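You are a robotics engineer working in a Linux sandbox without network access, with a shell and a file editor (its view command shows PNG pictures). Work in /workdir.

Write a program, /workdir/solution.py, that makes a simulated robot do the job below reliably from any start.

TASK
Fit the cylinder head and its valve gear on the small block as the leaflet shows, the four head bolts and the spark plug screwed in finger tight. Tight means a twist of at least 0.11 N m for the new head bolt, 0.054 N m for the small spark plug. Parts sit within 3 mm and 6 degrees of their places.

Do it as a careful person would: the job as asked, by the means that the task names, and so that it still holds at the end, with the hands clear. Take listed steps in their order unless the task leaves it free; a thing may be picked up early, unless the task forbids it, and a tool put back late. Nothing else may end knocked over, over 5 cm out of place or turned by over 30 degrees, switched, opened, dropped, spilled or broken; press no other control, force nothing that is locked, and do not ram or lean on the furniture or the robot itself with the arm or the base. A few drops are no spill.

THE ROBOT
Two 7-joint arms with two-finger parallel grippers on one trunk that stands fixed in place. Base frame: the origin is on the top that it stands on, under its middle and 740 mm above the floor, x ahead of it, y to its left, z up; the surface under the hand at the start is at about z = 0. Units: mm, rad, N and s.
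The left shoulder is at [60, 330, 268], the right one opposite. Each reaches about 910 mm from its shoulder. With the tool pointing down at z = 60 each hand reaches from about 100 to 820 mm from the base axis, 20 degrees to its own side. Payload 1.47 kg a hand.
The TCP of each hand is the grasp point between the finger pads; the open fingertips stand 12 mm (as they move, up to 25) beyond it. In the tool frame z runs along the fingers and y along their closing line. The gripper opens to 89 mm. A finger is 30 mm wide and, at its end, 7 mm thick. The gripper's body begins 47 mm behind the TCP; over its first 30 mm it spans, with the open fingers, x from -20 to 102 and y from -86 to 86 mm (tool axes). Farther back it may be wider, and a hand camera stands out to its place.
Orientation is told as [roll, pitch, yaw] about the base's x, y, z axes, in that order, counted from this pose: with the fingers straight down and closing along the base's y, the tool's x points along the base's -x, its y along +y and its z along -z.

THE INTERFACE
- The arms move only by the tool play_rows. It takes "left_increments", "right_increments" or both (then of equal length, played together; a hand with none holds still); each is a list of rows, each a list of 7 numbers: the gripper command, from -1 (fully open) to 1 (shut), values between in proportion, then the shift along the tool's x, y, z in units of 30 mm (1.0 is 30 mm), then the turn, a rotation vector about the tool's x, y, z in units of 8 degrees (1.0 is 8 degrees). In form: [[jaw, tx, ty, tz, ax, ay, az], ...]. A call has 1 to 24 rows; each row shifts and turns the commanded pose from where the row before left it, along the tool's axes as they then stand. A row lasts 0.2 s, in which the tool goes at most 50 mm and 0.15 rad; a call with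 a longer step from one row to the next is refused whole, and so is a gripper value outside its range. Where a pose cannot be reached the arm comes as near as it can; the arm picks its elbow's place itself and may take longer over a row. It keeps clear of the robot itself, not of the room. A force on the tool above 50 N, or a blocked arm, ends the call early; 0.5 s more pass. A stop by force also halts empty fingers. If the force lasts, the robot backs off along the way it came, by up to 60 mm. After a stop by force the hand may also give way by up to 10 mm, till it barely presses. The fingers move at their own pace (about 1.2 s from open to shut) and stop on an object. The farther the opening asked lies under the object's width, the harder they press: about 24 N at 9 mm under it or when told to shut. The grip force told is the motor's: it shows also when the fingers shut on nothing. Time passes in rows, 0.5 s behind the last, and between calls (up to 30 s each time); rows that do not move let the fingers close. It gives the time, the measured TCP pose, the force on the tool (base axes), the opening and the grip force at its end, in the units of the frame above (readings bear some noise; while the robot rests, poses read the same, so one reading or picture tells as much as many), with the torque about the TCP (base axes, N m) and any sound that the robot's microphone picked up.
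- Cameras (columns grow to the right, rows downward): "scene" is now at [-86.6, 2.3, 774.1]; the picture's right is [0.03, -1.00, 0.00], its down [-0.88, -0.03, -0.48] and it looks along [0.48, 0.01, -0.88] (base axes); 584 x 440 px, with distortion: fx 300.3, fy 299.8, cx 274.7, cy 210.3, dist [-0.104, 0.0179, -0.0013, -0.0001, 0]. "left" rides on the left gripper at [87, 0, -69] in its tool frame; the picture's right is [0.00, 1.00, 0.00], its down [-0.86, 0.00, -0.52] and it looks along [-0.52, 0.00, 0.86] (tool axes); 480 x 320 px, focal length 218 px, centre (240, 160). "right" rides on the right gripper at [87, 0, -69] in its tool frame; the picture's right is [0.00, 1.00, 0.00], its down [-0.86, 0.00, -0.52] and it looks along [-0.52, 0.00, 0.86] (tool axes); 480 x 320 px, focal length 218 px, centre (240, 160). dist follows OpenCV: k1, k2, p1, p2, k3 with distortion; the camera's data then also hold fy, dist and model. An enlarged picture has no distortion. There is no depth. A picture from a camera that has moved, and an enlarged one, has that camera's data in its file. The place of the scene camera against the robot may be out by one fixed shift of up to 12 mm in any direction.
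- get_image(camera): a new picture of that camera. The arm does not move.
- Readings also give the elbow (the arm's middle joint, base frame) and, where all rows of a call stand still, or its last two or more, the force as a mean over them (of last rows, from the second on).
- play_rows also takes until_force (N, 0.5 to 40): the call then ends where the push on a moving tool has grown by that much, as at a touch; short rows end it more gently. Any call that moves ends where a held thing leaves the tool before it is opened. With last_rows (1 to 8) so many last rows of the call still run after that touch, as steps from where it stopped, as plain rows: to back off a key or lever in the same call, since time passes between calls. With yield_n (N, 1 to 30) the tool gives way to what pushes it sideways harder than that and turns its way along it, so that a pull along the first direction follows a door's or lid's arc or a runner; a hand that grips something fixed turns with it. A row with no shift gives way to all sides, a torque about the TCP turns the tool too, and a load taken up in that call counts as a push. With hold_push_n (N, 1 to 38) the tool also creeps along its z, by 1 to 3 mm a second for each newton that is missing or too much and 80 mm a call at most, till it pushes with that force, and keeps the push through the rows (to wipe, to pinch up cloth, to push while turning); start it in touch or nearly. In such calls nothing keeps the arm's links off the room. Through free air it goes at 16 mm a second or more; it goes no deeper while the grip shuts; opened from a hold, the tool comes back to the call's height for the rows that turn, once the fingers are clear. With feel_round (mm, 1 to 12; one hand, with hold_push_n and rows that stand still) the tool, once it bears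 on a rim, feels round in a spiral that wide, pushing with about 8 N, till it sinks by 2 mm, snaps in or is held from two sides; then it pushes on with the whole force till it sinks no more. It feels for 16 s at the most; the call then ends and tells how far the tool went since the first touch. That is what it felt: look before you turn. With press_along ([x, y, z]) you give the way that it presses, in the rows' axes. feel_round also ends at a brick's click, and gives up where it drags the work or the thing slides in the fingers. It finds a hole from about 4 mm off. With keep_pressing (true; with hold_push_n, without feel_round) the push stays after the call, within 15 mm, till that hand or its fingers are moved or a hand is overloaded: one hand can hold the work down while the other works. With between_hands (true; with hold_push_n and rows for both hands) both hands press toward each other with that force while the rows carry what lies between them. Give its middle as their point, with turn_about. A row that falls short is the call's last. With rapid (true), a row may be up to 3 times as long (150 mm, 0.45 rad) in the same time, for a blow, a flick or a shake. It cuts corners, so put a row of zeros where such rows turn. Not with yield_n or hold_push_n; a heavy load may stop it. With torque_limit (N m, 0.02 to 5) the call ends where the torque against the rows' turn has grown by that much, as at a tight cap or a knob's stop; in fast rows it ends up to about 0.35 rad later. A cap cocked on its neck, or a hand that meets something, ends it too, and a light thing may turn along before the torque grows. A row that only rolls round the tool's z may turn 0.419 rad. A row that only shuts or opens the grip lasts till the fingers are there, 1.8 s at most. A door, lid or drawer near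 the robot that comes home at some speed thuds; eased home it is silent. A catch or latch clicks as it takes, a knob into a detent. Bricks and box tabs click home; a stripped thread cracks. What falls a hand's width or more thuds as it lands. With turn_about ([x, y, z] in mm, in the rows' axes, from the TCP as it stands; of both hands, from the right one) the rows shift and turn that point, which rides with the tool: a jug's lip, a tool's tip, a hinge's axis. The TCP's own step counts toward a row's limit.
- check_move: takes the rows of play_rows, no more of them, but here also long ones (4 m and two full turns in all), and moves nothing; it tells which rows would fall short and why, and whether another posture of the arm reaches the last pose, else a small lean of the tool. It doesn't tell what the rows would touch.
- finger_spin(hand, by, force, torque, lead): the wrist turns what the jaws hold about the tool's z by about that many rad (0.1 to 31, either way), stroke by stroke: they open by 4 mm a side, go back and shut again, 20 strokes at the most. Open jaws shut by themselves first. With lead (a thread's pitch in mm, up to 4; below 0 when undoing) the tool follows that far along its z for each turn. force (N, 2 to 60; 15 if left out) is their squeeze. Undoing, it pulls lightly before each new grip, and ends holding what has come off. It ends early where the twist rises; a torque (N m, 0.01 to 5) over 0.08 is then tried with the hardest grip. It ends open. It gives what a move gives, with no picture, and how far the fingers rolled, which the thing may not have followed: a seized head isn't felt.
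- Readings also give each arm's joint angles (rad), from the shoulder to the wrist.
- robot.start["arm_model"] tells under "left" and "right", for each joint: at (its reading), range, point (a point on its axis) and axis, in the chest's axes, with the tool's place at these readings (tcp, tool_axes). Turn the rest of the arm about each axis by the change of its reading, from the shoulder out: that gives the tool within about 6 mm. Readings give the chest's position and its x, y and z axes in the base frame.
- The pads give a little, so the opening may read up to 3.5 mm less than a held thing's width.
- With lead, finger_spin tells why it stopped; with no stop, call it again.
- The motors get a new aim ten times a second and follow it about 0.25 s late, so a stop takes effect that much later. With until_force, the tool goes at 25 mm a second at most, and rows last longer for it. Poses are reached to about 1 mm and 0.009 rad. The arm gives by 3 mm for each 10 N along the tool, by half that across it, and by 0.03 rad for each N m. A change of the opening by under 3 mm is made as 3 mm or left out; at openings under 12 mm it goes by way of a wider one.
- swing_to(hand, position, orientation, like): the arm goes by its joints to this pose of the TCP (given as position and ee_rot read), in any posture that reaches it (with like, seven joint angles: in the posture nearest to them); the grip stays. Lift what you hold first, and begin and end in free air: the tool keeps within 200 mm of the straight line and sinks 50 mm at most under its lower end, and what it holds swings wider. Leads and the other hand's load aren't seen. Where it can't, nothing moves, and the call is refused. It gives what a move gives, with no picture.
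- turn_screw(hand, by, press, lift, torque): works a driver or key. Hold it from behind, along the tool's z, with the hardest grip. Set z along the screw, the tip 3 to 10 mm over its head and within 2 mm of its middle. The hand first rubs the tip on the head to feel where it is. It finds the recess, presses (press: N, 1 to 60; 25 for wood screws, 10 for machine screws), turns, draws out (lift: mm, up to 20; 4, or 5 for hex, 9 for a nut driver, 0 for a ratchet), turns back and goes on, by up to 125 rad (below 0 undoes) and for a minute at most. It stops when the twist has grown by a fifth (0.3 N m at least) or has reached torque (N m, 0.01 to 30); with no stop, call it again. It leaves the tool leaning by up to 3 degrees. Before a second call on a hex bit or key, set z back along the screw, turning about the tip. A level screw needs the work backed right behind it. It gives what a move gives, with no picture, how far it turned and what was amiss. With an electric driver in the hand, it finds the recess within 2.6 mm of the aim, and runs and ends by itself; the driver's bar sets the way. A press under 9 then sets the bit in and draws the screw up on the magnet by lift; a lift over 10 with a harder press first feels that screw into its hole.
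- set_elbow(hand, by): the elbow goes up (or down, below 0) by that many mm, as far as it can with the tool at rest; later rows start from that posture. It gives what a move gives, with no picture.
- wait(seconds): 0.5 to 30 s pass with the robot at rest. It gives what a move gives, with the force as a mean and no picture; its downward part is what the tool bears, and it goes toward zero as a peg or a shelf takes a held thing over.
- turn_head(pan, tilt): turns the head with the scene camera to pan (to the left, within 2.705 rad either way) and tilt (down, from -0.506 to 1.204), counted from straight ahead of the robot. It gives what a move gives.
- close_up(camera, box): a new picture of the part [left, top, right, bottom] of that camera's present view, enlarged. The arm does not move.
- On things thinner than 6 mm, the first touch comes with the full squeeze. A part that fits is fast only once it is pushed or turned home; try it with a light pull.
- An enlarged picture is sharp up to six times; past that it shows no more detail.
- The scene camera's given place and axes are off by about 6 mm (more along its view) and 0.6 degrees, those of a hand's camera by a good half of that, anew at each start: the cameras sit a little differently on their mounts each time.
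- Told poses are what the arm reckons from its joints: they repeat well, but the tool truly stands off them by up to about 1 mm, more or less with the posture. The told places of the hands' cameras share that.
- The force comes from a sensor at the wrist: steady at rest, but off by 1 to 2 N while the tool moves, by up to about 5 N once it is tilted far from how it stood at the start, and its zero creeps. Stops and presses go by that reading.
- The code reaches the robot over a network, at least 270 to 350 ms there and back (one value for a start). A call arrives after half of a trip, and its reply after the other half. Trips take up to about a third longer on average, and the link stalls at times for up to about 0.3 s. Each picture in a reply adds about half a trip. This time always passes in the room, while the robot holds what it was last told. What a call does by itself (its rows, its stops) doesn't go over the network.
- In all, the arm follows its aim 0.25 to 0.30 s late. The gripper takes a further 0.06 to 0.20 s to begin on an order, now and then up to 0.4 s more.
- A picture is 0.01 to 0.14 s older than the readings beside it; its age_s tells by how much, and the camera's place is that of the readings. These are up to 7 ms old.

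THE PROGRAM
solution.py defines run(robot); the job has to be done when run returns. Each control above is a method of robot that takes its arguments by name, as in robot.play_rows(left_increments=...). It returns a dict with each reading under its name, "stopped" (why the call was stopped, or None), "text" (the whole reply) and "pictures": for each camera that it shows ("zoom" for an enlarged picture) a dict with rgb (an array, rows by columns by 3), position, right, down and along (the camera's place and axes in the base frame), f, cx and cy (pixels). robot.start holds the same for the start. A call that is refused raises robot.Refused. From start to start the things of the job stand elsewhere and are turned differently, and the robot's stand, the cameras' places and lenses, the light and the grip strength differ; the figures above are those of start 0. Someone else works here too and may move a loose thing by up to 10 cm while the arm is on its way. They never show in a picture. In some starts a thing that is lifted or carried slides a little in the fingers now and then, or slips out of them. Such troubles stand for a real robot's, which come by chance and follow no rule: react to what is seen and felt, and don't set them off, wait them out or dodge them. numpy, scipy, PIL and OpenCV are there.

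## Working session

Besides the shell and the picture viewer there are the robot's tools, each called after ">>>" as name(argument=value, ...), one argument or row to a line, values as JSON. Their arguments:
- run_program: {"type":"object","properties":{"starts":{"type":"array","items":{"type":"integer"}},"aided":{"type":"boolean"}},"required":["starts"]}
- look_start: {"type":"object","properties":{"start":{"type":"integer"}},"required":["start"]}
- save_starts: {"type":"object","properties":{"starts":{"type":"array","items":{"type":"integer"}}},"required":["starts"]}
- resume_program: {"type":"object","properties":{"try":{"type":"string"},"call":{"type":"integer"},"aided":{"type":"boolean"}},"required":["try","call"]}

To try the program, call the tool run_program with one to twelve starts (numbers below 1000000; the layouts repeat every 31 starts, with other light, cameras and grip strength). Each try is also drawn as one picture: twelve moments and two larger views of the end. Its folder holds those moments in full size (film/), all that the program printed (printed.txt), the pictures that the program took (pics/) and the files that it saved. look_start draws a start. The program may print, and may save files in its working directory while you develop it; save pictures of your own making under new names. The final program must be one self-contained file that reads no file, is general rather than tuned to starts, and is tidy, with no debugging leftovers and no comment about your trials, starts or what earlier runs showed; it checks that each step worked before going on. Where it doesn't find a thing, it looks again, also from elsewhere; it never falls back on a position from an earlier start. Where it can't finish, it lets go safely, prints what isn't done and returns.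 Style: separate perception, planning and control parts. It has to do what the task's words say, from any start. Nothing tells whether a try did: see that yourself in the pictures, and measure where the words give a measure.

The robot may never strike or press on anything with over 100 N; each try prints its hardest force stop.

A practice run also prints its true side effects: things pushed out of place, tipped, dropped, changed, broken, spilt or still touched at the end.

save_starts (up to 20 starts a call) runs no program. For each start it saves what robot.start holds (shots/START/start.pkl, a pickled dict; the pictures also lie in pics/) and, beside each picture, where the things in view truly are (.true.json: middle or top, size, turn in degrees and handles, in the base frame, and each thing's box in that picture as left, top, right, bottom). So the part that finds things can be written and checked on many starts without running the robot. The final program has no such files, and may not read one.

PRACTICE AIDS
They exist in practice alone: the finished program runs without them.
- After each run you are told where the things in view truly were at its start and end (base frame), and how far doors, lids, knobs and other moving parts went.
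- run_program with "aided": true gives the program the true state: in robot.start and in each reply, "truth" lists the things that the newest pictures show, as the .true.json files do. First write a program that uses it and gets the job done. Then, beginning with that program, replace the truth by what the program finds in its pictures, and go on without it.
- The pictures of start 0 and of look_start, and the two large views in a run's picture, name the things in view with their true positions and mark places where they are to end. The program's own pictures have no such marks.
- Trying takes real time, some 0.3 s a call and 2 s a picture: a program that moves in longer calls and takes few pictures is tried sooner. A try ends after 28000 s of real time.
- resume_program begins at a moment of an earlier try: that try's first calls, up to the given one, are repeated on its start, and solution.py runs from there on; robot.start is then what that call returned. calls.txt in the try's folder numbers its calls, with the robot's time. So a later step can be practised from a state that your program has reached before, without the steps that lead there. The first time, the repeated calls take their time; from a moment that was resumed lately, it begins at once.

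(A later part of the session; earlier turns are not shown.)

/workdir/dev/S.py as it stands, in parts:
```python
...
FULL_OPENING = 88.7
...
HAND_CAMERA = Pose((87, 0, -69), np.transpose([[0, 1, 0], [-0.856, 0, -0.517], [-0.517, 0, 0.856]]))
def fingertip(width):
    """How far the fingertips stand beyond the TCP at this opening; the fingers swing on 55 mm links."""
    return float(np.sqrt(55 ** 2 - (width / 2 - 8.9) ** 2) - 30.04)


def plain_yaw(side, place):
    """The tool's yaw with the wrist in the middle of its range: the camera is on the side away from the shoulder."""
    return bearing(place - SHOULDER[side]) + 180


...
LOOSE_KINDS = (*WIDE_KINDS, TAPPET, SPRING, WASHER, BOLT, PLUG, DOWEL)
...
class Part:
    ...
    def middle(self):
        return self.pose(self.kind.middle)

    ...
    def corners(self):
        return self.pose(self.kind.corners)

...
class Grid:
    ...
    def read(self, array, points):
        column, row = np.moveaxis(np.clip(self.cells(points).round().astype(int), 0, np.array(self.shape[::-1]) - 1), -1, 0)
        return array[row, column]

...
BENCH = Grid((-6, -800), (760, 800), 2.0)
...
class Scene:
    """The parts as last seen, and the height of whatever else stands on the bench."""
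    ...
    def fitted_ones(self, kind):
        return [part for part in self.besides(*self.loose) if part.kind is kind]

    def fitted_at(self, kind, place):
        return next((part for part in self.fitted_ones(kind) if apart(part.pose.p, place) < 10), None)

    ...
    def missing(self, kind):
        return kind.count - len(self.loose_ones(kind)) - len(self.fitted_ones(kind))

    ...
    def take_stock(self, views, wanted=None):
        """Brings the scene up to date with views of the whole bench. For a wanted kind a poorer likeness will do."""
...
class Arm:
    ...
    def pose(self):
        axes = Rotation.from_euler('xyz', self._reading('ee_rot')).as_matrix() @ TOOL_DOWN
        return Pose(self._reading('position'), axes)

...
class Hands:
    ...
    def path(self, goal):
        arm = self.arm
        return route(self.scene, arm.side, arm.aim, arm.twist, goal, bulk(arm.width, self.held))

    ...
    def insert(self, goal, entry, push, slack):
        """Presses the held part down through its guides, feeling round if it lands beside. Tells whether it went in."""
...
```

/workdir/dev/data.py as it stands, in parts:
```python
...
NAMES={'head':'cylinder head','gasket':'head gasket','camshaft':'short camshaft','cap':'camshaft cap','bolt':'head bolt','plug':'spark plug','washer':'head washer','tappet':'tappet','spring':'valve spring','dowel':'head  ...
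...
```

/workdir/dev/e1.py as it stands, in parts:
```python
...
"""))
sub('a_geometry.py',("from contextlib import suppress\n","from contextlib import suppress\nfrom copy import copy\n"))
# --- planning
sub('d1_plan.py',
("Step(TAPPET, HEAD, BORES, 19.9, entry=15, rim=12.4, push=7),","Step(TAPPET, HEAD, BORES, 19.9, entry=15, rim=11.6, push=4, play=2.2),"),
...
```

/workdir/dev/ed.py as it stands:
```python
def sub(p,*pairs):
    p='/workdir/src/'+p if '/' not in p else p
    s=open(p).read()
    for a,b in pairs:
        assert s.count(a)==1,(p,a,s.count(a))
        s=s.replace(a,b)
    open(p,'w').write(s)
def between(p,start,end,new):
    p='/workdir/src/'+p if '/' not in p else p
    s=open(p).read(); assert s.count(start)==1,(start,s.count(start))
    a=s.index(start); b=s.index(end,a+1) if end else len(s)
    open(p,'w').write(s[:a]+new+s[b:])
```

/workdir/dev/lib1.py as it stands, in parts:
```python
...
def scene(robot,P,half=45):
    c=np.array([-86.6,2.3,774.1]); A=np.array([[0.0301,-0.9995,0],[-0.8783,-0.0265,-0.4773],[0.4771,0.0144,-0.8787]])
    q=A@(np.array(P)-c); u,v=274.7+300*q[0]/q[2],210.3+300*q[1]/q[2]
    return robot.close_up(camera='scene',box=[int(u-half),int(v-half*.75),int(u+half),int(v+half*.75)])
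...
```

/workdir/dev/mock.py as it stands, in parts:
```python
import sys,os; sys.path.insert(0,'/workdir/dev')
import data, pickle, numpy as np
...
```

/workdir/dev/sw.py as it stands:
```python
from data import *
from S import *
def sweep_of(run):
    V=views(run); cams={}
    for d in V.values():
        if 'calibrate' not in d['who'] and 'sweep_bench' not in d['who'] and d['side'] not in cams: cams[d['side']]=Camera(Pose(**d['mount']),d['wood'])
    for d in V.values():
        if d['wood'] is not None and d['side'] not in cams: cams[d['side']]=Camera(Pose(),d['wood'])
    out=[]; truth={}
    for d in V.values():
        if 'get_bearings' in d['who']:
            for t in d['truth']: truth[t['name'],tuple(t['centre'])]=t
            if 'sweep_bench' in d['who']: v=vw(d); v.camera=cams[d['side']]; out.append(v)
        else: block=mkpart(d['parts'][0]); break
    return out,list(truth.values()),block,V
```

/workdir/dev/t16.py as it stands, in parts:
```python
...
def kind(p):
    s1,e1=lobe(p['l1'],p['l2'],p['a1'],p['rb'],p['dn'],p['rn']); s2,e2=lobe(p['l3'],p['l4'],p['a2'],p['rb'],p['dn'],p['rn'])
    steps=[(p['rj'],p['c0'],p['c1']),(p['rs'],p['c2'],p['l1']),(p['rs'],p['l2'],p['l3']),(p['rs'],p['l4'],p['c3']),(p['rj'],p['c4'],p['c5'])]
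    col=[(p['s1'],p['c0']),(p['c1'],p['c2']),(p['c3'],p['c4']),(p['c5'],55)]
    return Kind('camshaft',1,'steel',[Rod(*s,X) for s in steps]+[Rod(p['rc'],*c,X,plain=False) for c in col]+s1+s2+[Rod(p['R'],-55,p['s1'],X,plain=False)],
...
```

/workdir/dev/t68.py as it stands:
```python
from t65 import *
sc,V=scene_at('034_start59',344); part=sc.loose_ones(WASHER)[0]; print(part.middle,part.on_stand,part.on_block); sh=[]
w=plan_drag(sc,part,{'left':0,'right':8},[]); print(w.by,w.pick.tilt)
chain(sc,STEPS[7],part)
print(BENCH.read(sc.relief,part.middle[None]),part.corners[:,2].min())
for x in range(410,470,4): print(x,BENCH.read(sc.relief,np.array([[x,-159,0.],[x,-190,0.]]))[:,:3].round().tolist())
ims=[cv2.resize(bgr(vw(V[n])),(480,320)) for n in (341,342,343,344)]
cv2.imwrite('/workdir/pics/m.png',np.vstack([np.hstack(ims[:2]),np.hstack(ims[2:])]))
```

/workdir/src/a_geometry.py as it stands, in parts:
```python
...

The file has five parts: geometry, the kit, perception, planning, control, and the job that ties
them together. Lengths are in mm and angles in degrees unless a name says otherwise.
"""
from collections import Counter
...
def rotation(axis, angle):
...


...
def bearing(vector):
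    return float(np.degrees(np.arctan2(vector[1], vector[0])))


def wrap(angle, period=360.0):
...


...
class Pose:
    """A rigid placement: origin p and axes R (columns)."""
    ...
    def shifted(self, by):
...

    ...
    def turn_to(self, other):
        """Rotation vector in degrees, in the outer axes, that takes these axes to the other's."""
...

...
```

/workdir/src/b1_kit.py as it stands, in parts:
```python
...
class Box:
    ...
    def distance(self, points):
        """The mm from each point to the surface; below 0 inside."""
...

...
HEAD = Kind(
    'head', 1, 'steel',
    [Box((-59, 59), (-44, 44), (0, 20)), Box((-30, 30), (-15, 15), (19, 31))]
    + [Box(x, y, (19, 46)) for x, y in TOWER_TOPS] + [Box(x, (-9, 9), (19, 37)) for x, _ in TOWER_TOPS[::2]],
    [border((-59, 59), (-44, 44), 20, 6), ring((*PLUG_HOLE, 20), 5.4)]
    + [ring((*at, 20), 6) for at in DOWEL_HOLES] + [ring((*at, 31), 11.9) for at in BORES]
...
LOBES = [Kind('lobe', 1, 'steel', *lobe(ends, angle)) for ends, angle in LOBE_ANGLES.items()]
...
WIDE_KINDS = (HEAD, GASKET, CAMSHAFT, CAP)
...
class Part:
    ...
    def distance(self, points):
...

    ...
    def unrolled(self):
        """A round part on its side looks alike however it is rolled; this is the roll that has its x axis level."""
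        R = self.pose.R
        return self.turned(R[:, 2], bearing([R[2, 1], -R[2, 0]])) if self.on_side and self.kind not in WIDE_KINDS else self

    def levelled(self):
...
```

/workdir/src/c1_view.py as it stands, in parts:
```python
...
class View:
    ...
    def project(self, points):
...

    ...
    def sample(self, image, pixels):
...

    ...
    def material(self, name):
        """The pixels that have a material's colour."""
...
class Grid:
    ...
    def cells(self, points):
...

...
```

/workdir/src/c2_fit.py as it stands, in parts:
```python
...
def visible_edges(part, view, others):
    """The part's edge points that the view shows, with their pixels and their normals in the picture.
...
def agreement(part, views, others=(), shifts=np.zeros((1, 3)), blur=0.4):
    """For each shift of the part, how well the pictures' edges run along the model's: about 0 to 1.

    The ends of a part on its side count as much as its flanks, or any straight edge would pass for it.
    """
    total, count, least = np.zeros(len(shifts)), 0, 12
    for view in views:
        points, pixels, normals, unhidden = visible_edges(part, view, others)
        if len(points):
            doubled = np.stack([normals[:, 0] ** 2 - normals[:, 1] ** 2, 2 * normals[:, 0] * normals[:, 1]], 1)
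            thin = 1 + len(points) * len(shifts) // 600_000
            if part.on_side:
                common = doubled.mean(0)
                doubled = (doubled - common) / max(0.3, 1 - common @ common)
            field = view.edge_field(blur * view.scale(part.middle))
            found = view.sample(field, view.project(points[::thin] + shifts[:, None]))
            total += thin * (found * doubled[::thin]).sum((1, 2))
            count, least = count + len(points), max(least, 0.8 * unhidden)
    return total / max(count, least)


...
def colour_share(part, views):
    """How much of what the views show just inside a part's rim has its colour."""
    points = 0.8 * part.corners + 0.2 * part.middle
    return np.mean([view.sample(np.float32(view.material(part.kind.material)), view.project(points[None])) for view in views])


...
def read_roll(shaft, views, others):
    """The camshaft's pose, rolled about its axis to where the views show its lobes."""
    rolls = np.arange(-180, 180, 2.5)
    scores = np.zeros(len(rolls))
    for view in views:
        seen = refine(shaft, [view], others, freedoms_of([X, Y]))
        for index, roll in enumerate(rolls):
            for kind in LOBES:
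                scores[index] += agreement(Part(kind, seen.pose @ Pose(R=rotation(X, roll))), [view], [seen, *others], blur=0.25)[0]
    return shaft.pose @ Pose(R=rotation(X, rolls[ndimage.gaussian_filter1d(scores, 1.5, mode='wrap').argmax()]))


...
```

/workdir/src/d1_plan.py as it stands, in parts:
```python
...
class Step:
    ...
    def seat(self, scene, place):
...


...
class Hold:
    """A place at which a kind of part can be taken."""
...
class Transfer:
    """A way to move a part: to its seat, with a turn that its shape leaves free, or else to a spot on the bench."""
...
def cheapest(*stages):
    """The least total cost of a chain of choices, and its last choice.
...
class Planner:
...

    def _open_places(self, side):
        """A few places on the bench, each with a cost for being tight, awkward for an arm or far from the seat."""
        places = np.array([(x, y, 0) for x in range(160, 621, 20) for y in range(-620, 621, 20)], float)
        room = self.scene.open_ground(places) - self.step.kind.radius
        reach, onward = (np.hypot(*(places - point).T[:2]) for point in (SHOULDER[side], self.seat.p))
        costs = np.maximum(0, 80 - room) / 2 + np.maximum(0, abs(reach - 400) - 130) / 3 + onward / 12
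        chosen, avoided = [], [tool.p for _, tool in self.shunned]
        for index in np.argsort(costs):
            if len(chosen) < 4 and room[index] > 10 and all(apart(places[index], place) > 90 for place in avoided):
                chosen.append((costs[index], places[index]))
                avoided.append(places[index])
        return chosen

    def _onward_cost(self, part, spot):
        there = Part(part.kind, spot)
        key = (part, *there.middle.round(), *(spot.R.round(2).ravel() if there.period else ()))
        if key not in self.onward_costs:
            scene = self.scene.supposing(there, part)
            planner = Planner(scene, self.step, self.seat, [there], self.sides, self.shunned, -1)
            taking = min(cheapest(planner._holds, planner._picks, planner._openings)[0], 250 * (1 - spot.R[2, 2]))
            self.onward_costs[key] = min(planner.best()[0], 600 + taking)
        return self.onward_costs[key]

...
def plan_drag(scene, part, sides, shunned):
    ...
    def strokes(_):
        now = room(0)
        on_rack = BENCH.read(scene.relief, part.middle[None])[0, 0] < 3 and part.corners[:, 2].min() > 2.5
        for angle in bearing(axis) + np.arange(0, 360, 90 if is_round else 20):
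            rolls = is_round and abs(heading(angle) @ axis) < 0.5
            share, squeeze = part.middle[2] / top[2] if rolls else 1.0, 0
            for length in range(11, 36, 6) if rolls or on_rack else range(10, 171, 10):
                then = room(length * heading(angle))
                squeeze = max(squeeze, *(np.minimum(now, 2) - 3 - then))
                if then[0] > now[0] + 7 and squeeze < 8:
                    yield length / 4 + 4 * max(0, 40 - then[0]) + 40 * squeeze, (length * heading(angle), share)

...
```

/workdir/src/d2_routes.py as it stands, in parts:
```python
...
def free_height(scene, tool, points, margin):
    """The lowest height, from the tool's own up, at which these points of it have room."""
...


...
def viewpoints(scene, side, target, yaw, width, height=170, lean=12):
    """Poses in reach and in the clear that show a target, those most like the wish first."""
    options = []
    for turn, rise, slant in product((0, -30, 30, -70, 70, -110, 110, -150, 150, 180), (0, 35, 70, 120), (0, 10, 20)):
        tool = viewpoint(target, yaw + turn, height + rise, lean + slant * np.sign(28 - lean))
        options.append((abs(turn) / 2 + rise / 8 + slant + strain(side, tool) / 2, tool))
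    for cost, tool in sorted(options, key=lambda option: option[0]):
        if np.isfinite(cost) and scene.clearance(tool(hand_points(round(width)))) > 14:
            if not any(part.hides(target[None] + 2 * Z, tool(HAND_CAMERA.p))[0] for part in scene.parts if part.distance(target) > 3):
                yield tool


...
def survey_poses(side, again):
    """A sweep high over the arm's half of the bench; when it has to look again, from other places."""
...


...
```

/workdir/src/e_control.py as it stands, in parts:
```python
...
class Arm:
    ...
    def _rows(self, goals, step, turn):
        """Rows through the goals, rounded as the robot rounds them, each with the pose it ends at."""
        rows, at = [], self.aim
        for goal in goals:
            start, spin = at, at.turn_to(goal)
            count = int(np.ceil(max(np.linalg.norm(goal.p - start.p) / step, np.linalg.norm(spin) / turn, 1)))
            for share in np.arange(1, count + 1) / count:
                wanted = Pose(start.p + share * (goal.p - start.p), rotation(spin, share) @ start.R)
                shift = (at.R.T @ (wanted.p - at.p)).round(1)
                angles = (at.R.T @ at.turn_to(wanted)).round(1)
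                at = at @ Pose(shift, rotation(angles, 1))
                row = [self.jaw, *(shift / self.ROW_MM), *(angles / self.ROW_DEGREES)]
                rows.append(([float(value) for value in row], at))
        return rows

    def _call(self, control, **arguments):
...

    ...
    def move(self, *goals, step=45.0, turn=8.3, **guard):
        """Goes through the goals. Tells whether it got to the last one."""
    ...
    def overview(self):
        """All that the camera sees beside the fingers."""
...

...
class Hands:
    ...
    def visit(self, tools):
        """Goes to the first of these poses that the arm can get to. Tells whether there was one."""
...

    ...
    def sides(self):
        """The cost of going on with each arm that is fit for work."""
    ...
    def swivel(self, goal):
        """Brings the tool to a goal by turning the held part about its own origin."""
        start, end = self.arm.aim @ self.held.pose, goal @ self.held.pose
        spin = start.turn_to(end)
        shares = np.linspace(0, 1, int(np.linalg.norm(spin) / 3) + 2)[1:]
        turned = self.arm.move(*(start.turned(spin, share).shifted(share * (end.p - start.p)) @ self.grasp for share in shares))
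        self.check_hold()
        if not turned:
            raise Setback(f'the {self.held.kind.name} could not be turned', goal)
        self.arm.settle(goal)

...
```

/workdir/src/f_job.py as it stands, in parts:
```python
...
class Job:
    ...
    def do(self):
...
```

View /workdir/pics/m.png

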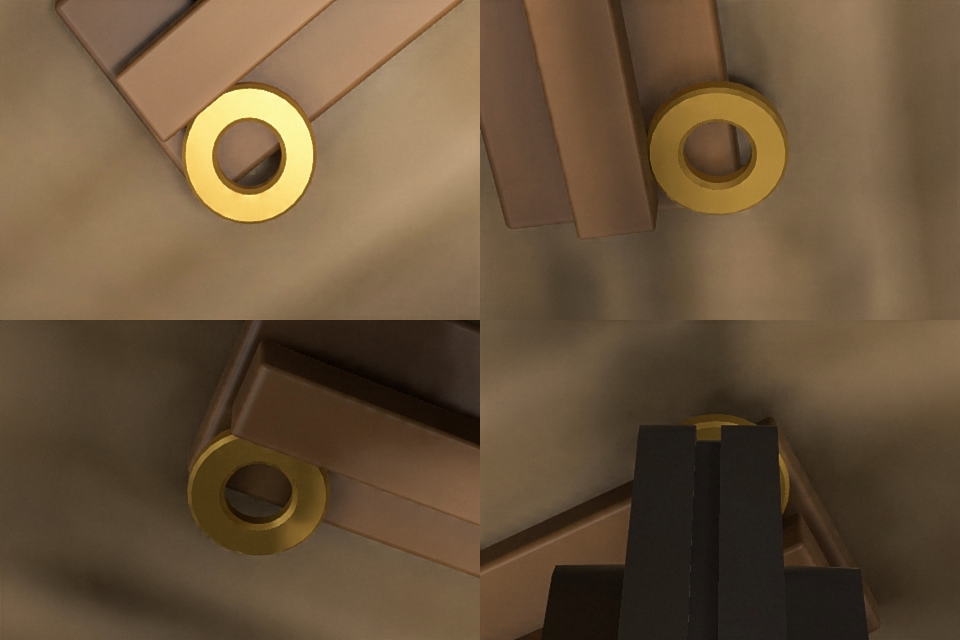

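```bash
cd /workdir; python3 - <<'E'
import sys; sys.path.insert(0,'/workdir/dev')
from ed import *
sub('d1_plan.py',("on_rack = BENCH.read(scene.relief, part.middle[None])[0, 0] < 3 and part.corners[:, 2].min() > 2.5","on_rack = BENCH.read(scene.relief, part.corners)[:, 0].min() < 0 and part.corners[:, 2].min() > 2.5"))
E
cd dev; python3 t68.py | head -4; (timeout 400 python3 t65.py 0 > /tmp/o0 2>&1 &); timeout 400 python3 t65.py 1 > /tmp/o1 2>&1; sleep 5; cat /tmp/o0 /tmp/o1
```

```text
[ 425.64 -159.      7.38] False False
[-17.84  14.52   0.  ] 0.0
  way left hold 0 lean 0 crowd 181 None 3s
[[  4.     4.    43.18  43.18  48.   111.91 114.79 125.18 132.39 147.54 161.18 172.  ]] 4.3226617090741755
score 0.42
034_start53 camshaft [147. 210.  21.] 28
  way left hold 3 lean 0 crowd 10 (array([460., 620.,  21.]), 28) 6s
  way left hold 0 lean -24 crowd 0 None 1s
034_start70 spring [334. -15. 121.] 90
  way left hold 1 lean 0 crowd 17 (array([184., -50.,   8.]), 90) 9s
  way left hold 0 lean 45 crowd 12 (array([180.,  80.,   0.]), 0) 10s
  way left hold 0 lean 0 crowd 0 None 1s
score 0.58
034_start63 bolt [ 436. -340.    7.] 86
  way right hold 1 lean 0 crowd 19 (array([139., -17.,   4.]), 86) 1s
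  way left hold 0 lean 45 crowd 9 None 0s
score 0.62
034_start73 bolt [ 318. -197.   19.] 81
  drag right [-99. -15.   0.] 1.0 tilt 35 crowd 12 20s
  way right hold 0 lean 0 crowd 9 (array([185.,  41.,   4.]), 86) 2s
  way left hold 0 lean 45 crowd 9 None 0s
034_start67 spring [275. 245. 108.] 90
  way left hold 0 lean 0 crowd 115 (array([194., -89.,   8.]), 90) 11s
  way left hold 0 lean 45 crowd 12 (array([ 260., -160.,    0.]), 0) 12s
  way left hold 0 lean 0 crowd 0 None 1s
score 0.51
034_start63 spring [ 283. -179.    8.] 90
  way left hold 0 lean 0 crowd 12 (array([174.,  51.,   8.]), 90) 9s
  way left hold 0 lean 45 crowd 12 (array([220., 120.,   0.]), 0) 11s
  way left hold 0 lean 0 crowd 0 None 1s
score 0.51
034_start54 plug [ 375. -195.   16.] 90
  drag left [97. 53.  0.] 1.0 tilt 12 crowd 30 14s
  way left hold 0 lean 0 crowd 31 (array([ 159., -157.,    8.]), 90) 3s
  way left hold 0 lean 45 crowd 8 None 1s
score 0.41
034_start54 plug [159.  42.   8.] 90
  way left hold 0 lean 45 crowd 8 None 4s
```

```bash
cd /workdir; cat dev/x_log.py dev/x_slip.py > /tmp/tail.py; cat > dev/t70.py <<'E'
from sw import *
runs=[r for r in sorted(os.listdir('/workdir/runs')) if r[:3] in ('034',)]
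for run in runs[int(sys.argv[1])::2]:
    vs,tr,block,V=sweep_of(run); sc=Scene(); sc.block=block; sc.clutter|=True; t=time.time(); sc.take_stock(vs)
    bad=[(p.kind.name,p.middle.round()) for p in sc.loose if tr and min(np.linalg.norm(np.array(x['centre'])-p.middle) for x in tr if NAMES[p.kind.name] in x['name'])>8] if all(any(NAMES[p.kind.name] in x['name'] for x in tr) for p in sc.loose) else '?'
    print(run,[(k.name,sc.missing(k)) for k in LOOSE_KINDS if sc.missing(k)],bad,f'{time.time()-t:.0f}s',flush=True)
E
cd dev; (timeout 500 python3 t70.py 0 > /tmp/o0 2>&1 &) ; cd ..; TAIL=/tmp/tail.py timeout 200 python3 dev/mock.py 1 150; tail -15 /tmp/mock/log.txt | cut -c1-200; cd dev; timeout 300 python3 t70.py 1; cat /tmp/o0
```

```text
fter(self,r,*a,**k); return r
  File "/tmp/M.py", line 2044, in seek
    scene.find_missing(kind, views)
    ~~~~~~~~~~~~~~~~~~^^^^^^^^^^^^^
  File "/tmp/M.py", line 1025, in find_missing
    self.take_in(kind, search(kind, views, self.parts, self.clutter, fallen=bool(self.lost_ones(kind))), bar)
                       ~~~~~~^^^^^^^^^^^^^^^^^^^^^^^^^^^^^^^^^^^^^^^^^^^^^^^^^^^^^^^^^^^^^^^^^^^^^^^^^^
  File "/tmp/M.py", line 863, in search
    guesses = likely_places(Part(kind, pose), views, known, clutter, kind.count + int(2 + 80 / kind.radius))
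  File "/tmp/M.py", line 852, in likely_places
    peaks = (best == ndimage.maximum_filter(best, window)) & (best > 0.02) & (signed_distance(clutter) > 4)
            ~~~~~~~~~~~~~~~~~~~~~~~~~~~~~~~~~~~~~~~~~~~~~~~~~~~~~~~~~~~~~~~^~~~~~~~~~~~~~~~~~~~~~~~~~~~~~~~
ValueError: operands could not be broadcast together with shapes (800,383) (800,400) 

  File "/tmp/M.py", line 2429, in g
    r=f(self,*a,**k); after(self,r,*a,**k); return r
  File "/tmp/M.py", line 2044, in seek
    scene.find_missing(kind, views)
    ~~~~~~~~~~~~~~~~~~^^^^^^^^^^^^^
  File "/tmp/M.py", line 1025, in find_missing
    self.take_in(kind, search(kind, views, self.parts, self.clutter, fallen=bool(self.lost_ones(kind))), bar)
                       ~~~~~~^^^^^^^^^^^^^^^^^^^^^^^^^^^^^^^^^^^^^^^^^^^^^^^^^^^^^^^^^^^^^^^^^^^^^^^^^^
  File "/tmp/M.py", line 863, in search
    guesses = likely_places(Part(kind, pose), views, known, clutter, kind.count + int(2 + 80 / kind.radius))
  File "/tmp/M.py", line 852, in likely_places
    peaks = (best == ndimage.maximum_filter(best, window)) & (best > 0.02) & (signed_distance(clutter) > 4)
            ~~~~~~~~~~~~~~~~~~~~~~~~~~~~~~~~~~~~~~~~~~~~~~~~~~~~~~~~~~~~~~~^~~~~~~~~~~~~~~~~~~~~~~~~~~~~~~~
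ValueError: operands could not be broadcast together with shapes (800,383) (800,400) 

034_start54 [] ? 31s
034_start62 [] ? 26s
034_start66 [] ? 25s
034_start70 [] ? 25s
034_start73 [] ? 25s
034_start78 [] ? 26s
034_start53 [] ? 29s
034_start59 [] ? 25s
034_start63 [] ? 26s
034_start67 [] ? 27s
034_start72 [] ? 26s
034_start75 [] ? 25s
```

```bash
cd /workdir; cat dev/mock.py; ls /tmp/*.pkl | head -40
```

```text
import sys,os; sys.path.insert(0,'/workdir/dev')
import data, pickle, numpy as np
from scipy.spatial.transform import Rotation
data.build(os.environ.get('TAIL','/workdir/dev/x_log.py'),'/tmp/M.py'); sys.path.insert(0,'/tmp'); os.makedirs('/tmp/mock',exist_ok=True); os.chdir('/tmp/mock')
import M
K={k.name:k for k in (M.BLOCK,*M.LOOSE_KINDS)}; mk=lambda t:M.Part(K[t[0]],M.Pose(t[1],t[2]))
b,l,cl,rel=pickle.load(open(f'/tmp/scene{sys.argv[1]}.pkl','rb'))
class Robot:
    class Refused(Exception): pass
    def __init__(s):
        s.P={'left':M.Pose.tool((317,44,374),0),'right':M.Pose.tool((403,-227,288),0)}; s.w={'left':88.7,'right':88.7}; s.t=0; s.start=s.rd()
    def rd(s,stopped=None):
        d=dict(clock=s.t,stopped=stopped,text='',pictures={})
        for k,p in s.P.items():
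            d.update({k+'_position':p.p,k+'_ee_rot':Rotation.from_matrix(p.R@M.TOOL_DOWN).as_euler('xyz'),k+'_grip_width':s.w[k],k+'_force':[0,0,0],k+'_joint angles':[0]*6+[np.radians(M.wrist_twist(k,p))*M.SIDE_SIGN[k]]})
        return d
    def play_rows(s,**k):
        side='left' if 'left_increments' in k else 'right'; rows=k[side+'_increments']; assert 1<=len(rows)<=24
        for r in rows:
            assert np.linalg.norm(r[1:4])*30<=50 and np.linalg.norm(r[4:])*8<=8.6,r
            s.P[side]=s.P[side]@M.Pose(np.array(r[1:4])*30,M.rotation(np.array(r[4:])*8,1)); s.t+=.2
            w=(1-r[0])/2*88.7; f=sys._getframe(); 
            if w<1:
                while f and f.f_code.co_name!='take': f=f.f_back
                if f: s.w[side]=f.f_locals['way'].hold.width
            else: s.w[side]=w
        if 'hold_push_n' in k:
            f=sys._getframe()
            while f and 'goal' not in f.f_locals: f=f.f_back
            s.P[side]=f.f_locals['goal']
        return s.rd()
    def check_move(s,**k): return s.rd()
    def set_elbow(s,**k): return s.rd()
    def swing_to(s,hand,position,orientation,like): s.P[hand]=M.Pose.tool(position,np.degrees(orientation[2])); return s.rd()
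    def finger_spin(s,hand,**k): s.P[hand]=s.P[hand].shifted(-7.5*M.Z); return s.rd('the twist at the wrist rose to the torque asked for')
    def close_up(s,camera,box):
        e=s.P[camera]@M.HAND_CAMERA; k=480/(box[2]-box[0]); d=s.rd()
        d['pictures']['zoom']=dict(rgb=np.full((320,480,3),120,np.uint8),f=218*k,cx=(240-box[0])*k,cy=(160-box[1])*k,position=e.p,right=e.R[:,0],down=e.R[:,1],along=e.R[:,2]); return d
M.locate=lambda part,*a,**k:(1.0,M.Part(part.kind,part.pose)); M.locate_fallen=M.locate; M.read_roll=lambda s,*a:s.pose; M.calibrate=lambda c,v,b:M.Part(b.kind,b.pose)
def fb(s,v): s.block=mk(b); s.clutter=cl
def ts(s,v):
    s.loose=[mk(x) for x in l]
    if len(sys.argv)>2:
        c=s.loose_ones(M.CAMSHAFT)[0]; c.pose=c.pose@M.Pose(R=M.rotation(M.X,float(sys.argv[2])))
M.Scene.find_block=fb; M.Scene.take_stock=ts; M.Scene.map_heights=lambda s,v:setattr(s,'relief',rel)
M.run(Robot())
/tmp/camG.pkl
/tmp/cand_022_start2.pkl
/tmp/cand_022_start3.pkl
/tmp/cand_022_start4.pkl
/tmp/cand_022_start9.pkl
/tmp/cand_024_start0.pkl
/tmp/cand_024_start1.pkl
/tmp/cand_024_start10.pkl
/tmp/cand_024_start11.pkl
/tmp/cand_024_start12.pkl
/tmp/cand_024_start13.pkl
/tmp/cand_024_start14.pkl
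/tmp/cand_024_start17.pkl
/tmp/cand_024_start18.pkl
/tmp/cand_024_start6.pkl
/tmp/cand_024_start7.pkl
/tmp/cand_024_start8.pkl
/tmp/dowels.pkl
/tmp/nh.pkl
/tmp/obs.pkl
/tmp/sc_034_start53.pkl
/tmp/sc_034_start54.pkl
/tmp/sc_034_start59.pkl
/tmp/sc_034_start63.pkl
/tmp/sc_034_start67.pkl
/tmp/sc_034_start70.pkl
/tmp/sc_034_start73.pkl
/tmp/sc_034_start78.pkl
/tmp/scene0.pkl
/tmp/scene1.pkl
/tmp/scene18.pkl
/tmp/scene2.pkl
/tmp/scene3.pkl
```

```bash
cd /workdir/dev; cat > mkscene.py <<'E'
from sw import *
run=sys.argv[1]; vs,tr,block,V=sweep_of(run); sc=Scene(); sc.block=block; sc.clutter|=True; sc.take_stock(vs)
dp=lambda p:(p.kind.name,p.pose.p,p.pose.R)
pickle.dump((dp(sc.block),[dp(p) for p in sc.loose],sc.clutter,sc.relief),open(f'/tmp/scene{sys.argv[2]}.pkl','wb'))
E
python3 mkscene.py 034_start63 1 & python3 mkscene.py 034_start53 22; wait; sed -i 's/^def fb(s,v)/M.is_bare_hole=lambda *a:False\ndef fb(s,v)/' mock.py; cd ..; timeout 280 python3 dev/mock.py 1 150; tail -4 /tmp/mock/log.txt | cut -c1-200;  timeout 280 python3 dev/mock.py 22; grep -i -n "camshaft" /tmp/mock/log.txt | cut -c1-200 | head -20; tail -2 /tmp/mock/log.txt
```

```text
 752   487   89   placed #253 plug off[0. 0. 0.] roll0.0 ok
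 760   491   89    finger_spin r [] at[308. -20. 168.] STOP=the twist at the wrist rose to the torque asked for | 
 760   491   89   screwed (True, np.float64(7.5))
 763   496   89 END []
68: 348   204   35   examined #132 camshaft [147.7 210.6  20.5] roll0.0
69: 350   204   39 way camshaft left lean0 hold3 tw-5 open31 g[ 1. -9. 15.] crowd14 SPOT[460.   620.    16.46]
71: 356   211   39   gripped #134 camshaft [147.8 210.6  20.5] w19.0 F[0 0 0]
72: 358   212   39   lifted #135 camshaft [147.8 210.6  50.5] w19.0 F[0 0 0]
73: 361   219   39   entry #136 camshaft [460.  619.9  40.5] w19.0 F[0 0 0]
75: 384   240   39   examined #144 camshaft [460.  620.   16.5] roll0.0
76: 386   240   39 way camshaft left lean0 hold0 tw52 open18 g[-52.   0.  37.] crowd0 seat tilt0
78: 392   244   39   gripped #146 camshaft [460.  620.   16.5] w6.0 F[0 0 0]
79: 394   244   39   lifted #147 camshaft [460.  619.9  46.5] w6.0 F[0 0 0]
80: 397   250   39   entry #148 camshaft [235.  183.1 161.1] w6.0 F[0 0 0]
81: 400   251   40   entry #150 camshaft [235.  183.1 161.1] w6.0 F[0 0 0]
83: 420   265   40   placed #158 camshaft off[0. 0. 0.] roll0.0 ok
 741   468   52   screwed (True, np.float64(7.5))
 744   472   52 END []
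```

```bash
cd /workdir; awk 'length>120{print FILENAME":"FNR": "$0}' src/*.py; python3 dev/data.py; python3 - <<'E'
import ast,re,collections
s=open('/workdir/solution.py').read(); t=ast.parse(s)
names=set()
for n in ast.walk(t):
    if isinstance(n,(ast.FunctionDef,ast.ClassDef)): names.add(n.name)
    if isinstance(n,ast.Name) and isinstance(n.ctx,ast.Store): names.add(n.id)
    if isinstance(n,ast.Attribute) and isinstance(n.ctx,ast.Store): names.add(n.attr)
    if isinstance(n,ast.arg): names.add(n.arg)
    if isinstance(n,ast.alias): names.add(n.asname or n.name)
c=collections.Counter(re.findall(r'\w+',s))
print([n for n in names if c[n]<2])
for f in ast.walk(t):
    if isinstance(f,ast.FunctionDef):
        used={n.id for n in ast.walk(f) if isinstance(n,ast.Name) and isinstance(n.ctx,ast.Load)}
        st={n.id for n in ast.walk(f) if isinstance(n,ast.Name) and isinstance(n.ctx,ast.Store)}|{a.arg for a in f.args.args}
        un=st-used-{'_','self'}
        if un: print(f.name,un)
E
cat src/c1_view.py | sed -n 1,57p; sed -n 84,130p src/c1_view.py
```

```text
src/b1_kit.py:269:         return self.turned(R[:, 2], bearing([R[2, 1], -R[2, 0]])) if self.on_side and self.kind not in WIDE_KINDS else self
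src/c1_view.py:109:         column, row = np.moveaxis(np.clip(self.cells(points).round().astype(int), 0, np.array(self.shape[::-1]) - 1), -1, 0)
src/c2_fit.py:180:     return np.mean([view.sample(np.float32(view.material(part.kind.material)), view.project(points[None])) for view in views])
src/c2_fit.py:222:                 scores[index] += agreement(Part(kind, seen.pose @ Pose(R=rotation(X, roll))), [view], [seen, *others], blur=0.25)[0]
src/d1_plan.py:72:     HEAD: [Hold((0, 0, 26.5), 4.5, 30, 10, (0, 180))] + [Hold((x, 0, 40), 7, 18, 4, (90, 270), seats=False) for x in (-38, 38)],
src/d1_plan.py:185:     excesses = ((50 - spare) / 7, twist / 90, (twist - 135) / 4, (270 - by_other) / 8, (135 - by_mast) / 3, (90 - by_foot) / 1.5)
src/d1_plan.py:268:                     cost = self.sides[side] + hold.cost + hold.lean_cost * abs(lean) + 14 * (lean != 0) + (lean / 8) ** 2
src/d1_plan.py:389:     tools = [Pose.tool(part.pose.p + (step.thread.tips + fingertip(hold.width)) * Z, part.pose.yaw + yaw) for yaw in hold.yaws]
src/d2_routes.py:57:     needed = [free_height(scene, tool.shifted(max(0, floor - tool(points)[:, 2].min()) * Z), points, 14) for tool in poses]
src/d2_routes.py:91:             if not any(part.hides(target[None] + 2 * Z, tool(HAND_CAMERA.p))[0] for part in scene.parts if part.distance(target) > 3):
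src/d2_routes.py:111:     return [viewpoints(scene, side, deck, plain_yaw(side, deck) + twist, FULL_OPENING, height, lean) for twist, height, lean in wishes]
src/e_control.py:158:         self._call('swing_to', hand=self.side, position=goal.p.tolist(), orientation=[0.0, 0.0, float(np.radians(goal.yaw))],
src/e_control.py:292:         self.held, self.held_width = Part(part.kind, planned.shifted((actual(point) - planned(point)) * [1, 0, 1])), width
src/e_control.py:336:         turned = self.arm.move(*(start.turned(spin, share).shifted(share * (end.p - start.p)) @ self.grasp for share in shares))
src/f_job.py:22:             own = [view for tool in survey_poses(side, self.sweeps % 2) if hands.visit([tool]) for view in hands.arm.overview()]
src/f_job.py:89:         tools = viewpoints(self.scene, hands.arm.side, top, yaw, hands.arm.width, height or 140 + part.kind.radius / 2, lean)
src/f_job.py:93:         """Moves a part to where the views show it, or with less trust only part of the way. Tells whether they show it."""
src/f_job.py:98:             part.pose = part.pose.turned(part.pose.turn_to(seen.pose), trust).shifted(trust * (seen.pose.p - part.pose.p))
src/f_job.py:105:         for yaw in sorted(along + np.array([-65, 65, 180]), key=lambda yaw: wrap(yaw - plain_yaw(arm.side, shaft.middle))):
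src/f_job.py:113:         """Measures, from above and from two more sides, how a part lies that may have fallen. Tells whether it is there."""
src/f_job.py:225:         return bool(self.scene.fitted_ones(step.base) and self.scene.fitted_at(step.kind, step.seat(self.scene, place).p))
['__matmul__', '__post_init__', '__call__']
agreement {'pixels'}
outline {'eye'}


# ----------------------------------------------------------------------------------------------
# Perception: pictures
# ----------------------------------------------------------------------------------------------

@dataclass
class Camera:
    """What is learnt about a hand's camera on this run."""
    mount: Pose = Pose()        # its true place, counted from its told place
    wood: np.ndarray = None     # the bench's hue as it sees it


class View:
    """An enlarged picture with its pinhole camera, and the hand that may hide some of it."""

    def __init__(self, picture, camera, hand):
        self.rgb, self.f = picture['rgb'], picture['f']
        self.centre = np.array([picture['cx'], picture['cy']]) - 0.5
        self.told = Pose(picture['position'], np.transpose([picture[k] for k in ('right', 'down', 'along')]))
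        self.camera, self.hand = camera, hand
        self._fields = {}

    @property
    def eye(self):
        return self.told @ self.camera.mount

    def project(self, points):
        eye = self.eye
        q = (np.asarray(points, float) - eye.p) @ eye.R
        return self.centre + self.f * q[..., :2] / np.maximum(q[..., 2:], 1.0)

    def scale(self, point):
        """Pixels per mm at a point."""
        eye = self.eye
        return self.f / max(1.0, float((point - eye.p) @ eye.R[:, 2]))

    def inside(self, pixels, margin=2.0):
        height, width = self.rgb.shape[:2]
        return ((pixels >= margin) & (pixels <= [width - 1 - margin, height - 1 - margin])).all(-1)

    def shows(self, point, radius=0.0):
        """Whether the ball round a point lies in the picture; with a radius below 0, whether it touches it."""
        return bool(self.inside(self.project(point), radius * self.scale(point)))

    def sample(self, image, pixels):
        pixels = np.asarray(pixels, np.float32)
        return cv2.remap(image, pixels[..., 0], pixels[..., 1], cv2.INTER_LINEAR, borderMode=cv2.BORDER_REPLICATE)

    def smooth(self, blur):
        return cv2.GaussianBlur(self.rgb.astype(np.float32), (0, 0), blur)

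    def colours(self):
        """Logarithmic brightness, and the hue as red against blue and as red and blue against green."""
        red, green, blue = cv2.split(np.log(self.smooth(1.2) + 6))
        return (red + green + blue) / 3, cv2.merge([red - blue, (red + blue) / 2 - green])



def bench_hue(views):
    """The commonest hue of the well lit pixels."""
    hues = np.vstack([hue[::4, ::4][light[::4, ::4] > 3.8] for light, hue in (view.colours() for view in views)])
    common = np.median(hues, 0)
    for radius in (0.2, 0.1, 0.08):
        common = np.median(hues[np.linalg.norm(hues - common, axis=1) < radius], 0)
    return common


class Grid:
    """Square cells over a rectangle of the bench; arrays on it are indexed [y, x]."""

    def __init__(self, low, high, pitch):
        self.low, self.pitch = np.array(low[:2], float), pitch
        self.shape = tuple(int(count) for count in np.ceil((np.array(high[:2]) - self.low) / pitch)[::-1])

    def cells(self, points):
        return (np.asarray(points)[..., :2] - self.low) / self.pitch

    def place(self, cells):
        return self.low + self.pitch * np.asarray(cells, float)

    def read(self, array, points):
        column, row = np.moveaxis(np.clip(self.cells(points).round().astype(int), 0, np.array(self.shape[::-1]) - 1), -1, 0)
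        return array[row, column]

    def fill(self, array, points, value):
        """Paints the convex hull of the points."""
        hull = cv2.convexHull((16 * self.cells(points)).round().astype(np.int32))
        return cv2.fillConvexPoly(array, hull, float(value), shift=4)

    def flatten(self, view, image, z):
        """An image of a view as it lies on the plane at height z; 0 where the view does not reach."""
        eye = view.eye
        lens = np.array([[view.f, 0, view.centre[0]], [0, view.f, view.centre[1]], [0, 0, 1]])
        plane = np.transpose([self.pitch * X, self.pitch * Y, [*self.low, z] - eye.p])
        return cv2.warpPerspective(image.astype(np.float32), lens @ eye.R.T @ plane, self.shape[::-1],
                                   flags=cv2.INTER_LINEAR | cv2.WARP_INVERSE_MAP)
```

```bash
cd /workdir; python3 - <<'E'
import sys; sys.path.insert(0,'/workdir/dev')
from ed import *
sub('a_geometry.py',('''The file has five parts: geometry, the kit, perception, planning, control, and the job that ties
them together. Lengths are in mm and angles in degrees unless a name says otherwise.
''','''Perception fits models of the parts to the pictures of the hands' cameras. Planning picks an arm, a grasp
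and a route for each step of the leaflet. Control moves the arms and seats the parts by feel. The job ties
these together: it looks at each part before and after it is moved, and tries again where that went wrong.

Lengths are in mm and angles in degrees unless a name says otherwise.
'''))
sub('b1_kit.py',('''        R = self.pose.R
        return self.turned(R[:, 2], bearing([R[2, 1], -R[2, 0]])) if self.on_side and self.kind not in WIDE_KINDS else self
''','''        if not self.on_side or self.kind in WIDE_KINDS:
            return self
        R = self.pose.R
        return self.turned(R[:, 2], bearing([R[2, 1], -R[2, 0]]))
'''))
sub('c1_view.py',('''        column, row = np.moveaxis(np.clip(self.cells(points).round().astype(int), 0, np.array(self.shape[::-1]) - 1), -1, 0)
        return array[row, column]
''','''        cells = np.clip(self.cells(points).round().astype(int), 0, np.array(self.shape[::-1]) - 1)
        return array[cells[..., 1], cells[..., 0]]
'''))
sub('c2_fit.py',('''    points = 0.8 * part.corners + 0.2 * part.middle
    return np.mean([view.sample(np.float32(view.material(part.kind.material)), view.project(points[None])) for view in views])
''','''    points, material = (0.8 * part.corners + 0.2 * part.middle)[None], part.kind.material
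    return np.mean([view.sample(np.float32(view.material(material)), view.project(points)) for view in views])
'''),('''            for kind in LOBES:
                scores[index] += agreement(Part(kind, seen.pose @ Pose(R=rotation(X, roll))), [view], [seen, *others], blur=0.25)[0]
''','''            pose = seen.pose @ Pose(R=rotation(X, roll))
            scores[index] += sum(agreement(Part(kind, pose), [view], [seen, *others], blur=0.25)[0] for kind in LOBES)
'''),("        points, pixels, normals, unhidden = visible_edges(part, view, others)","        points, _, normals, unhidden = visible_edges(part, view, others)"))
sub('d1_plan.py',('''    HEAD: [Hold((0, 0, 26.5), 4.5, 30, 10, (0, 180))] + [Hold((x, 0, 40), 7, 18, 4, (90, 270), seats=False) for x in (-38, 38)],
''','''    HEAD: [Hold((0, 0, 26.5), 4.5, 30, 10, (0, 180)),
           *(Hold((x, 0, 40), 7, 18, 4, (90, 270), seats=False) for x in (-38, 38))],
'''),('''    excesses = ((50 - spare) / 7, twist / 90, (twist - 135) / 4, (270 - by_other) / 8, (135 - by_mast) / 3, (90 - by_foot) / 1.5)
''','''    excesses = ((50 - spare) / 7, twist / 90, (twist - 135) / 4,
                (270 - by_other) / 8, (135 - by_mast) / 3, (90 - by_foot) / 1.5)
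'''),('''                    cost = self.sides[side] + hold.cost + hold.lean_cost * abs(lean) + 14 * (lean != 0) + (lean / 8) ** 2
                    yield cost, Transfer(side, part, hold, lean)
''','''                    leaning = hold.lean_cost * abs(lean) + 14 * (lean != 0) + (lean / 8) ** 2
                    yield self.sides[side] + hold.cost + leaning, Transfer(side, part, hold, lean)
'''),('''    tools = [Pose.tool(part.pose.p + (step.thread.tips + fingertip(hold.width)) * Z, part.pose.yaw + yaw) for yaw in hold.yaws]
''','''    point = part.pose.p + (step.thread.tips + fingertip(hold.width)) * Z
    tools = [Pose.tool(point, part.pose.yaw + yaw) for yaw in hold.yaws]
'''),('''            taking = min(cheapest(planner._holds, planner._picks, planner._openings)[0], 250 * (1 - spot.R[2, 2]))
''','''            taking = min(planner.taking_cost(), 250 * (1 - spot.R[2, 2]))
'''),('''    def _open_places(self, side):''','''    def taking_cost(self):
        """The least cost of picking a part up, wherever it may go from there."""
        return cheapest(self._holds, self._picks, self._openings)[0]

    def _open_places(self, side):'''),('''    def _onward_cost(self, part, spot):
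''','''    def _onward_cost(self, part, spot):
        """What it costs to bring a part to the seat from a spot; where that takes further stopovers, a guess."""
'''))
sub('d2_routes.py',('''    needed = [free_height(scene, tool.shifted(max(0, floor - tool(points)[:, 2].min()) * Z), points, 14) for tool in poses]
''','''    raised = [tool.shifted(max(0, floor - tool(points)[:, 2].min()) * Z) for tool in poses]
    needed = [free_height(scene, tool, points, 14) for tool in raised]
'''),('''    for cost, tool in sorted(options, key=lambda option: option[0]):
''','''    screens = [part for part in scene.parts if part.distance(target) > 3]
    for cost, tool in sorted(options, key=lambda option: option[0]):
'''),('''tool(HAND_CAMERA.p))[0] for part in scene.parts if part.distance(target) > 3):''','''tool(HAND_CAMERA.p))[0] for part in screens):'''),
('''    return [viewpoints(scene, side, deck, plain_yaw(side, deck) + twist, FULL_OPENING, height, lean) for twist, height, lean in wishes]''','''    return [viewpoints(scene, side, deck, plain_yaw(side, deck) + twist, FULL_OPENING, height, lean)
            for twist, height, lean in wishes]'''))
sub('e_control.py',('''        self._call('swing_to', hand=self.side, position=goal.p.tolist(), orientation=[0.0, 0.0, float(np.radians(goal.yaw))],
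''','''        self._call('swing_to', hand=self.side, position=goal.p.tolist(),
                   orientation=[0.0, 0.0, float(np.radians(goal.yaw))],
'''),('''        self.held, self.held_width = Part(part.kind, planned.shifted((actual(point) - planned(point)) * [1, 0, 1])), width
''','''        self.held = Part(part.kind, planned.shifted((actual(point) - planned(point)) * [1, 0, 1]))
        self.held_width = width
'''),('''        turned = self.arm.move(*(start.turned(spin, share).shifted(share * (end.p - start.p)) @ self.grasp for share in shares))
''','''        poses = [start.turned(spin, share).shifted(share * (end.p - start.p)) for share in shares]
        turned = self.arm.move(*(pose @ self.grasp for pose in poses))
'''))
sub('f_job.py',('''            own = [view for tool in survey_poses(side, self.sweeps % 2) if hands.visit([tool]) for view in hands.arm.overview()]
''','''            own = [view for tool in survey_poses(side, self.sweeps % 2) if hands.visit([tool])
                   for view in hands.arm.overview()]
'''),('''        tools = viewpoints(self.scene, hands.arm.side, top, yaw, hands.arm.width, height or 140 + part.kind.radius / 2, lean)
''','''        height = height or 140 + part.kind.radius / 2
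        tools = viewpoints(self.scene, hands.arm.side, top, yaw, hands.arm.width, height, lean)
'''),('''"""Moves a part to where the views show it, or with less trust only part of the way. Tells whether they show it."""''','''"""Moves a part to where the views show it, or with less trust part of the way. Tells whether they do."""'''),
('''            part.pose = part.pose.turned(part.pose.turn_to(seen.pose), trust).shifted(trust * (seen.pose.p - part.pose.p))
''','''            part.pose = part.pose.towards(seen.pose, trust)
'''),('''        for yaw in sorted(along + np.array([-65, 65, 180]), key=lambda yaw: wrap(yaw - plain_yaw(arm.side, shaft.middle))):
''','''        plain = plain_yaw(arm.side, shaft.middle)
        for yaw in sorted(along + np.array([-65, 65, 180]), key=lambda yaw: wrap(yaw - plain)):
'''),('''"""Measures, from above and from two more sides, how a part lies that may have fallen. Tells whether it is there."""''','''"""Measures from three sides how a part lies that may have fallen. Tells whether it is there."""'''),
('''        return bool(self.scene.fitted_ones(step.base) and self.scene.fitted_at(step.kind, step.seat(self.scene, place).p))
''','''        scene = self.scene
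        return bool(scene.fitted_ones(step.base) and scene.fitted_at(step.kind, step.seat(scene, place).p))
'''))
sub('a_geometry.py',('''    @property
    def tilt(self):''','''    def towards(self, other, share):
        """The pose that lies this share of the way to another."""
        return self.turned(self.turn_to(other), share).shifted(share * (other.p - self.p))

    @property
    def tilt(self):'''))
sub('e_control.py',('''        spin = start.turn_to(end)
        shares = np.linspace(0, 1, int(np.linalg.norm(spin) / 3) + 2)[1:]
        poses = [start.turned(spin, share).shifted(share * (end.p - start.p)) for share in shares]
        turned = self.arm.move(*(pose @ self.grasp for pose in poses))
''','''        shares = np.linspace(0, 1, int(np.linalg.norm(start.turn_to(end)) / 3) + 2)[1:]
        turned = self.arm.move(*(start.towards(end, share) @ self.grasp for share in shares))
'''),('''            start, spin = at, at.turn_to(goal)
            count = int(np.ceil(max(np.linalg.norm(goal.p - start.p) / step, np.linalg.norm(spin) / turn, 1)))
            for share in np.arange(1, count + 1) / count:
                wanted = Pose(start.p + share * (goal.p - start.p), rotation(spin, share) @ start.R)
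''','''            start, spin = at, np.linalg.norm(at.turn_to(goal))
            count = int(np.ceil(max(np.linalg.norm(goal.p - start.p) / step, spin / turn, 1)))
            for share in np.arange(1, count + 1) / count:
                wanted = start.towards(goal, share)
'''))
E
awk 'length>120{print FILENAME":"FNR": "$0}' src/*.py; timeout 280 python3 dev/mock.py 1 150; tail -3 /tmp/mock/log.txt | cut -c1-200; cd dev; python3 t64.py | cut -c1-150
```

```text
 760   491   97    finger_spin r [] at[308. -20. 168.] STOP=the twist at the wrist rose to the torque asked for | 
 760   491   97   screwed (True, np.float64(7.5))
 763   496   97 END []
gasket 37 [(1.0, 0.0, '2.18', 1443), (0.0, 0.25, '2.36', 190), (0.0, 0.25, '2.38', 89), (0.0, 0.25, '2.39', 107), (0.0, 0.25, '4.62', 126), (-0.11, 0.
no spring 68 [(0.94, 0.0, '2.18', 1457), (0.91, 0.0, '2.18', 1457), (0.95, 0.0, '2.33', 1363), (0.9, 0.0, '2.33', 1363), (1.0, 0.0, '2.34', 404), (1.0
spring 58 [(0.56, 0.44, '4.54', 108), (0.33, 0.46, '3.23', 101), (0.51, 0.49, '2.33', 1382), (0.48, 0.53, '3.28', 108), (0.3, 0.55, '3.23', 121), (0.3
no washer 88 [(1.0, 0.0, '2.36', 358), (1.0, 0.0, '2.36', 358), (1.0, 0.0, '2.36', 358), (1.0, 0.0, '2.36', 358), (1.0, 0.0, '2.38', 375), (1.0, 0.0, 
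washer 87 [(1.0, 0.0, '2.46', 288), (1.0, 0.0, '4.73', 208), (-0.26, 0.26, '2.36', 392), (-0.26, 0.26, '2.39', 303), (-0.31, 0.31, '4.59', 340), (-0.4
```

```bash
cd /workdir; grep -n "STOP=stopped" runs/03[234]*/log.txt | grep -v "as much as was asked\|held thing left\|finger_spin\|twist" | cut -c1-330
```

```text
runs/032_start36/log.txt:264:1188  2857 5333    play_rows l ['hold_push_n'] at[215. 192. 182.] STOP=stopped in row 3 (left hand): the force on the tool passed its limit at 50 N (the readings are from after the stop); the commanded pose is now the measured one | 
runs/032_start46/log.txt:17: 176   256  465    play_rows r ['hold_push_n', 'feel_round'] at[308. -36. 106.] STOP=stopped in row 9 (right hand): it sank and bears again, or is held from two sides; the commanded pose is now the measured one | the right tool went since the first touch: [-0.2, -0.7, -11.0]
runs/032_start46/log.txt:174: 777  1287 3022    play_rows l ['hold_push_n', 'feel_round', 'press_along'] at[346. -55. 162.] STOP=stopped in row 10 (left hand): it sank and bears again, or is held from two sides; the commanded pose is now the measured one | the left tool went since the first touch: [-5.2, 2.5, 0.7]
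runs/033_start22/log.txt:154: 703  1468 1483    swing_to r ['position', 'orientation', 'like'] at[189. 112. 120.] STOP=stopped (right hand): the force on the tool passed its limit at 54 N (the readings are from after the stop); the commanded pose is now the measured one | 
runs/033_start29/log.txt:18: 315   423  428    play_rows r ['hold_push_n', 'feel_round'] at[ 304. -141.  106.] STOP=stopped in row 10 (right hand): it sank and bears again, or is held from two sides; the commanded pose is now the measured one | the right tool went since the first touch: [-1.1, -0.5, -11.0]
runs/033_start41/log.txt:87: 467   809  916    play_rows r ['hold_push_n', 'feel_round', 'press_along'] at[ 309. -165.  159.] STOP=stopped in row 10 (right hand): it sank and bears again, or is held from two sides; the commanded pose is now the measured one | the right tool went since the first touch: [-2.5, 0.0, -6.0]
runs/034_start59/log.txt:251:1222  1984 2353    play_rows r ['hold_push_n'] at[314.  15. 182.] STOP=stopped in row 5 (right hand): the force on the tool passed its limit at 50 N (the readings are from after the stop); the commanded pose is now the measured one | 
runs/034_start72/log.txt:187: 899  1468 1875    play_rows r ['hold_push_n'] at[ 354. -182.  181.] STOP=stopped in row 4 (right hand): the force on the tool passed its limit at 50 N (the readings are from after the stop); the commanded pose is now the measured one | 
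runs/034_start73/log.txt:237:1217  2142 2485    play_rows l ['until_force'] at[ 321. -210.   82.] STOP=stopped in row 2 (left hand): the force on the tool passed its limit at 52 N (the readings are from after the stop); the commanded pose is now the measured one | 
runs/034_start75/log.txt:64: 506   659  639    play_rows r ['hold_push_n', 'press_along', 'feel_round'] at[367.  32. 107.] STOP=stopped in row 10 (right hand): it sank and bears again, or is held from two sides; the commanded pose is now the measured one | the right tool went since the first touch: [-0.4, -2.1, -3.1]
runs/034_start75/log.txt:274:1734  2312 2620    play_rows r ['hold_push_n'] at[314.  68. 182.] STOP=stopped in row 4 (right hand): the force on the tool passed its limit at 50 N (the readings are from after the stop); the commanded pose is now the measured one | 
```

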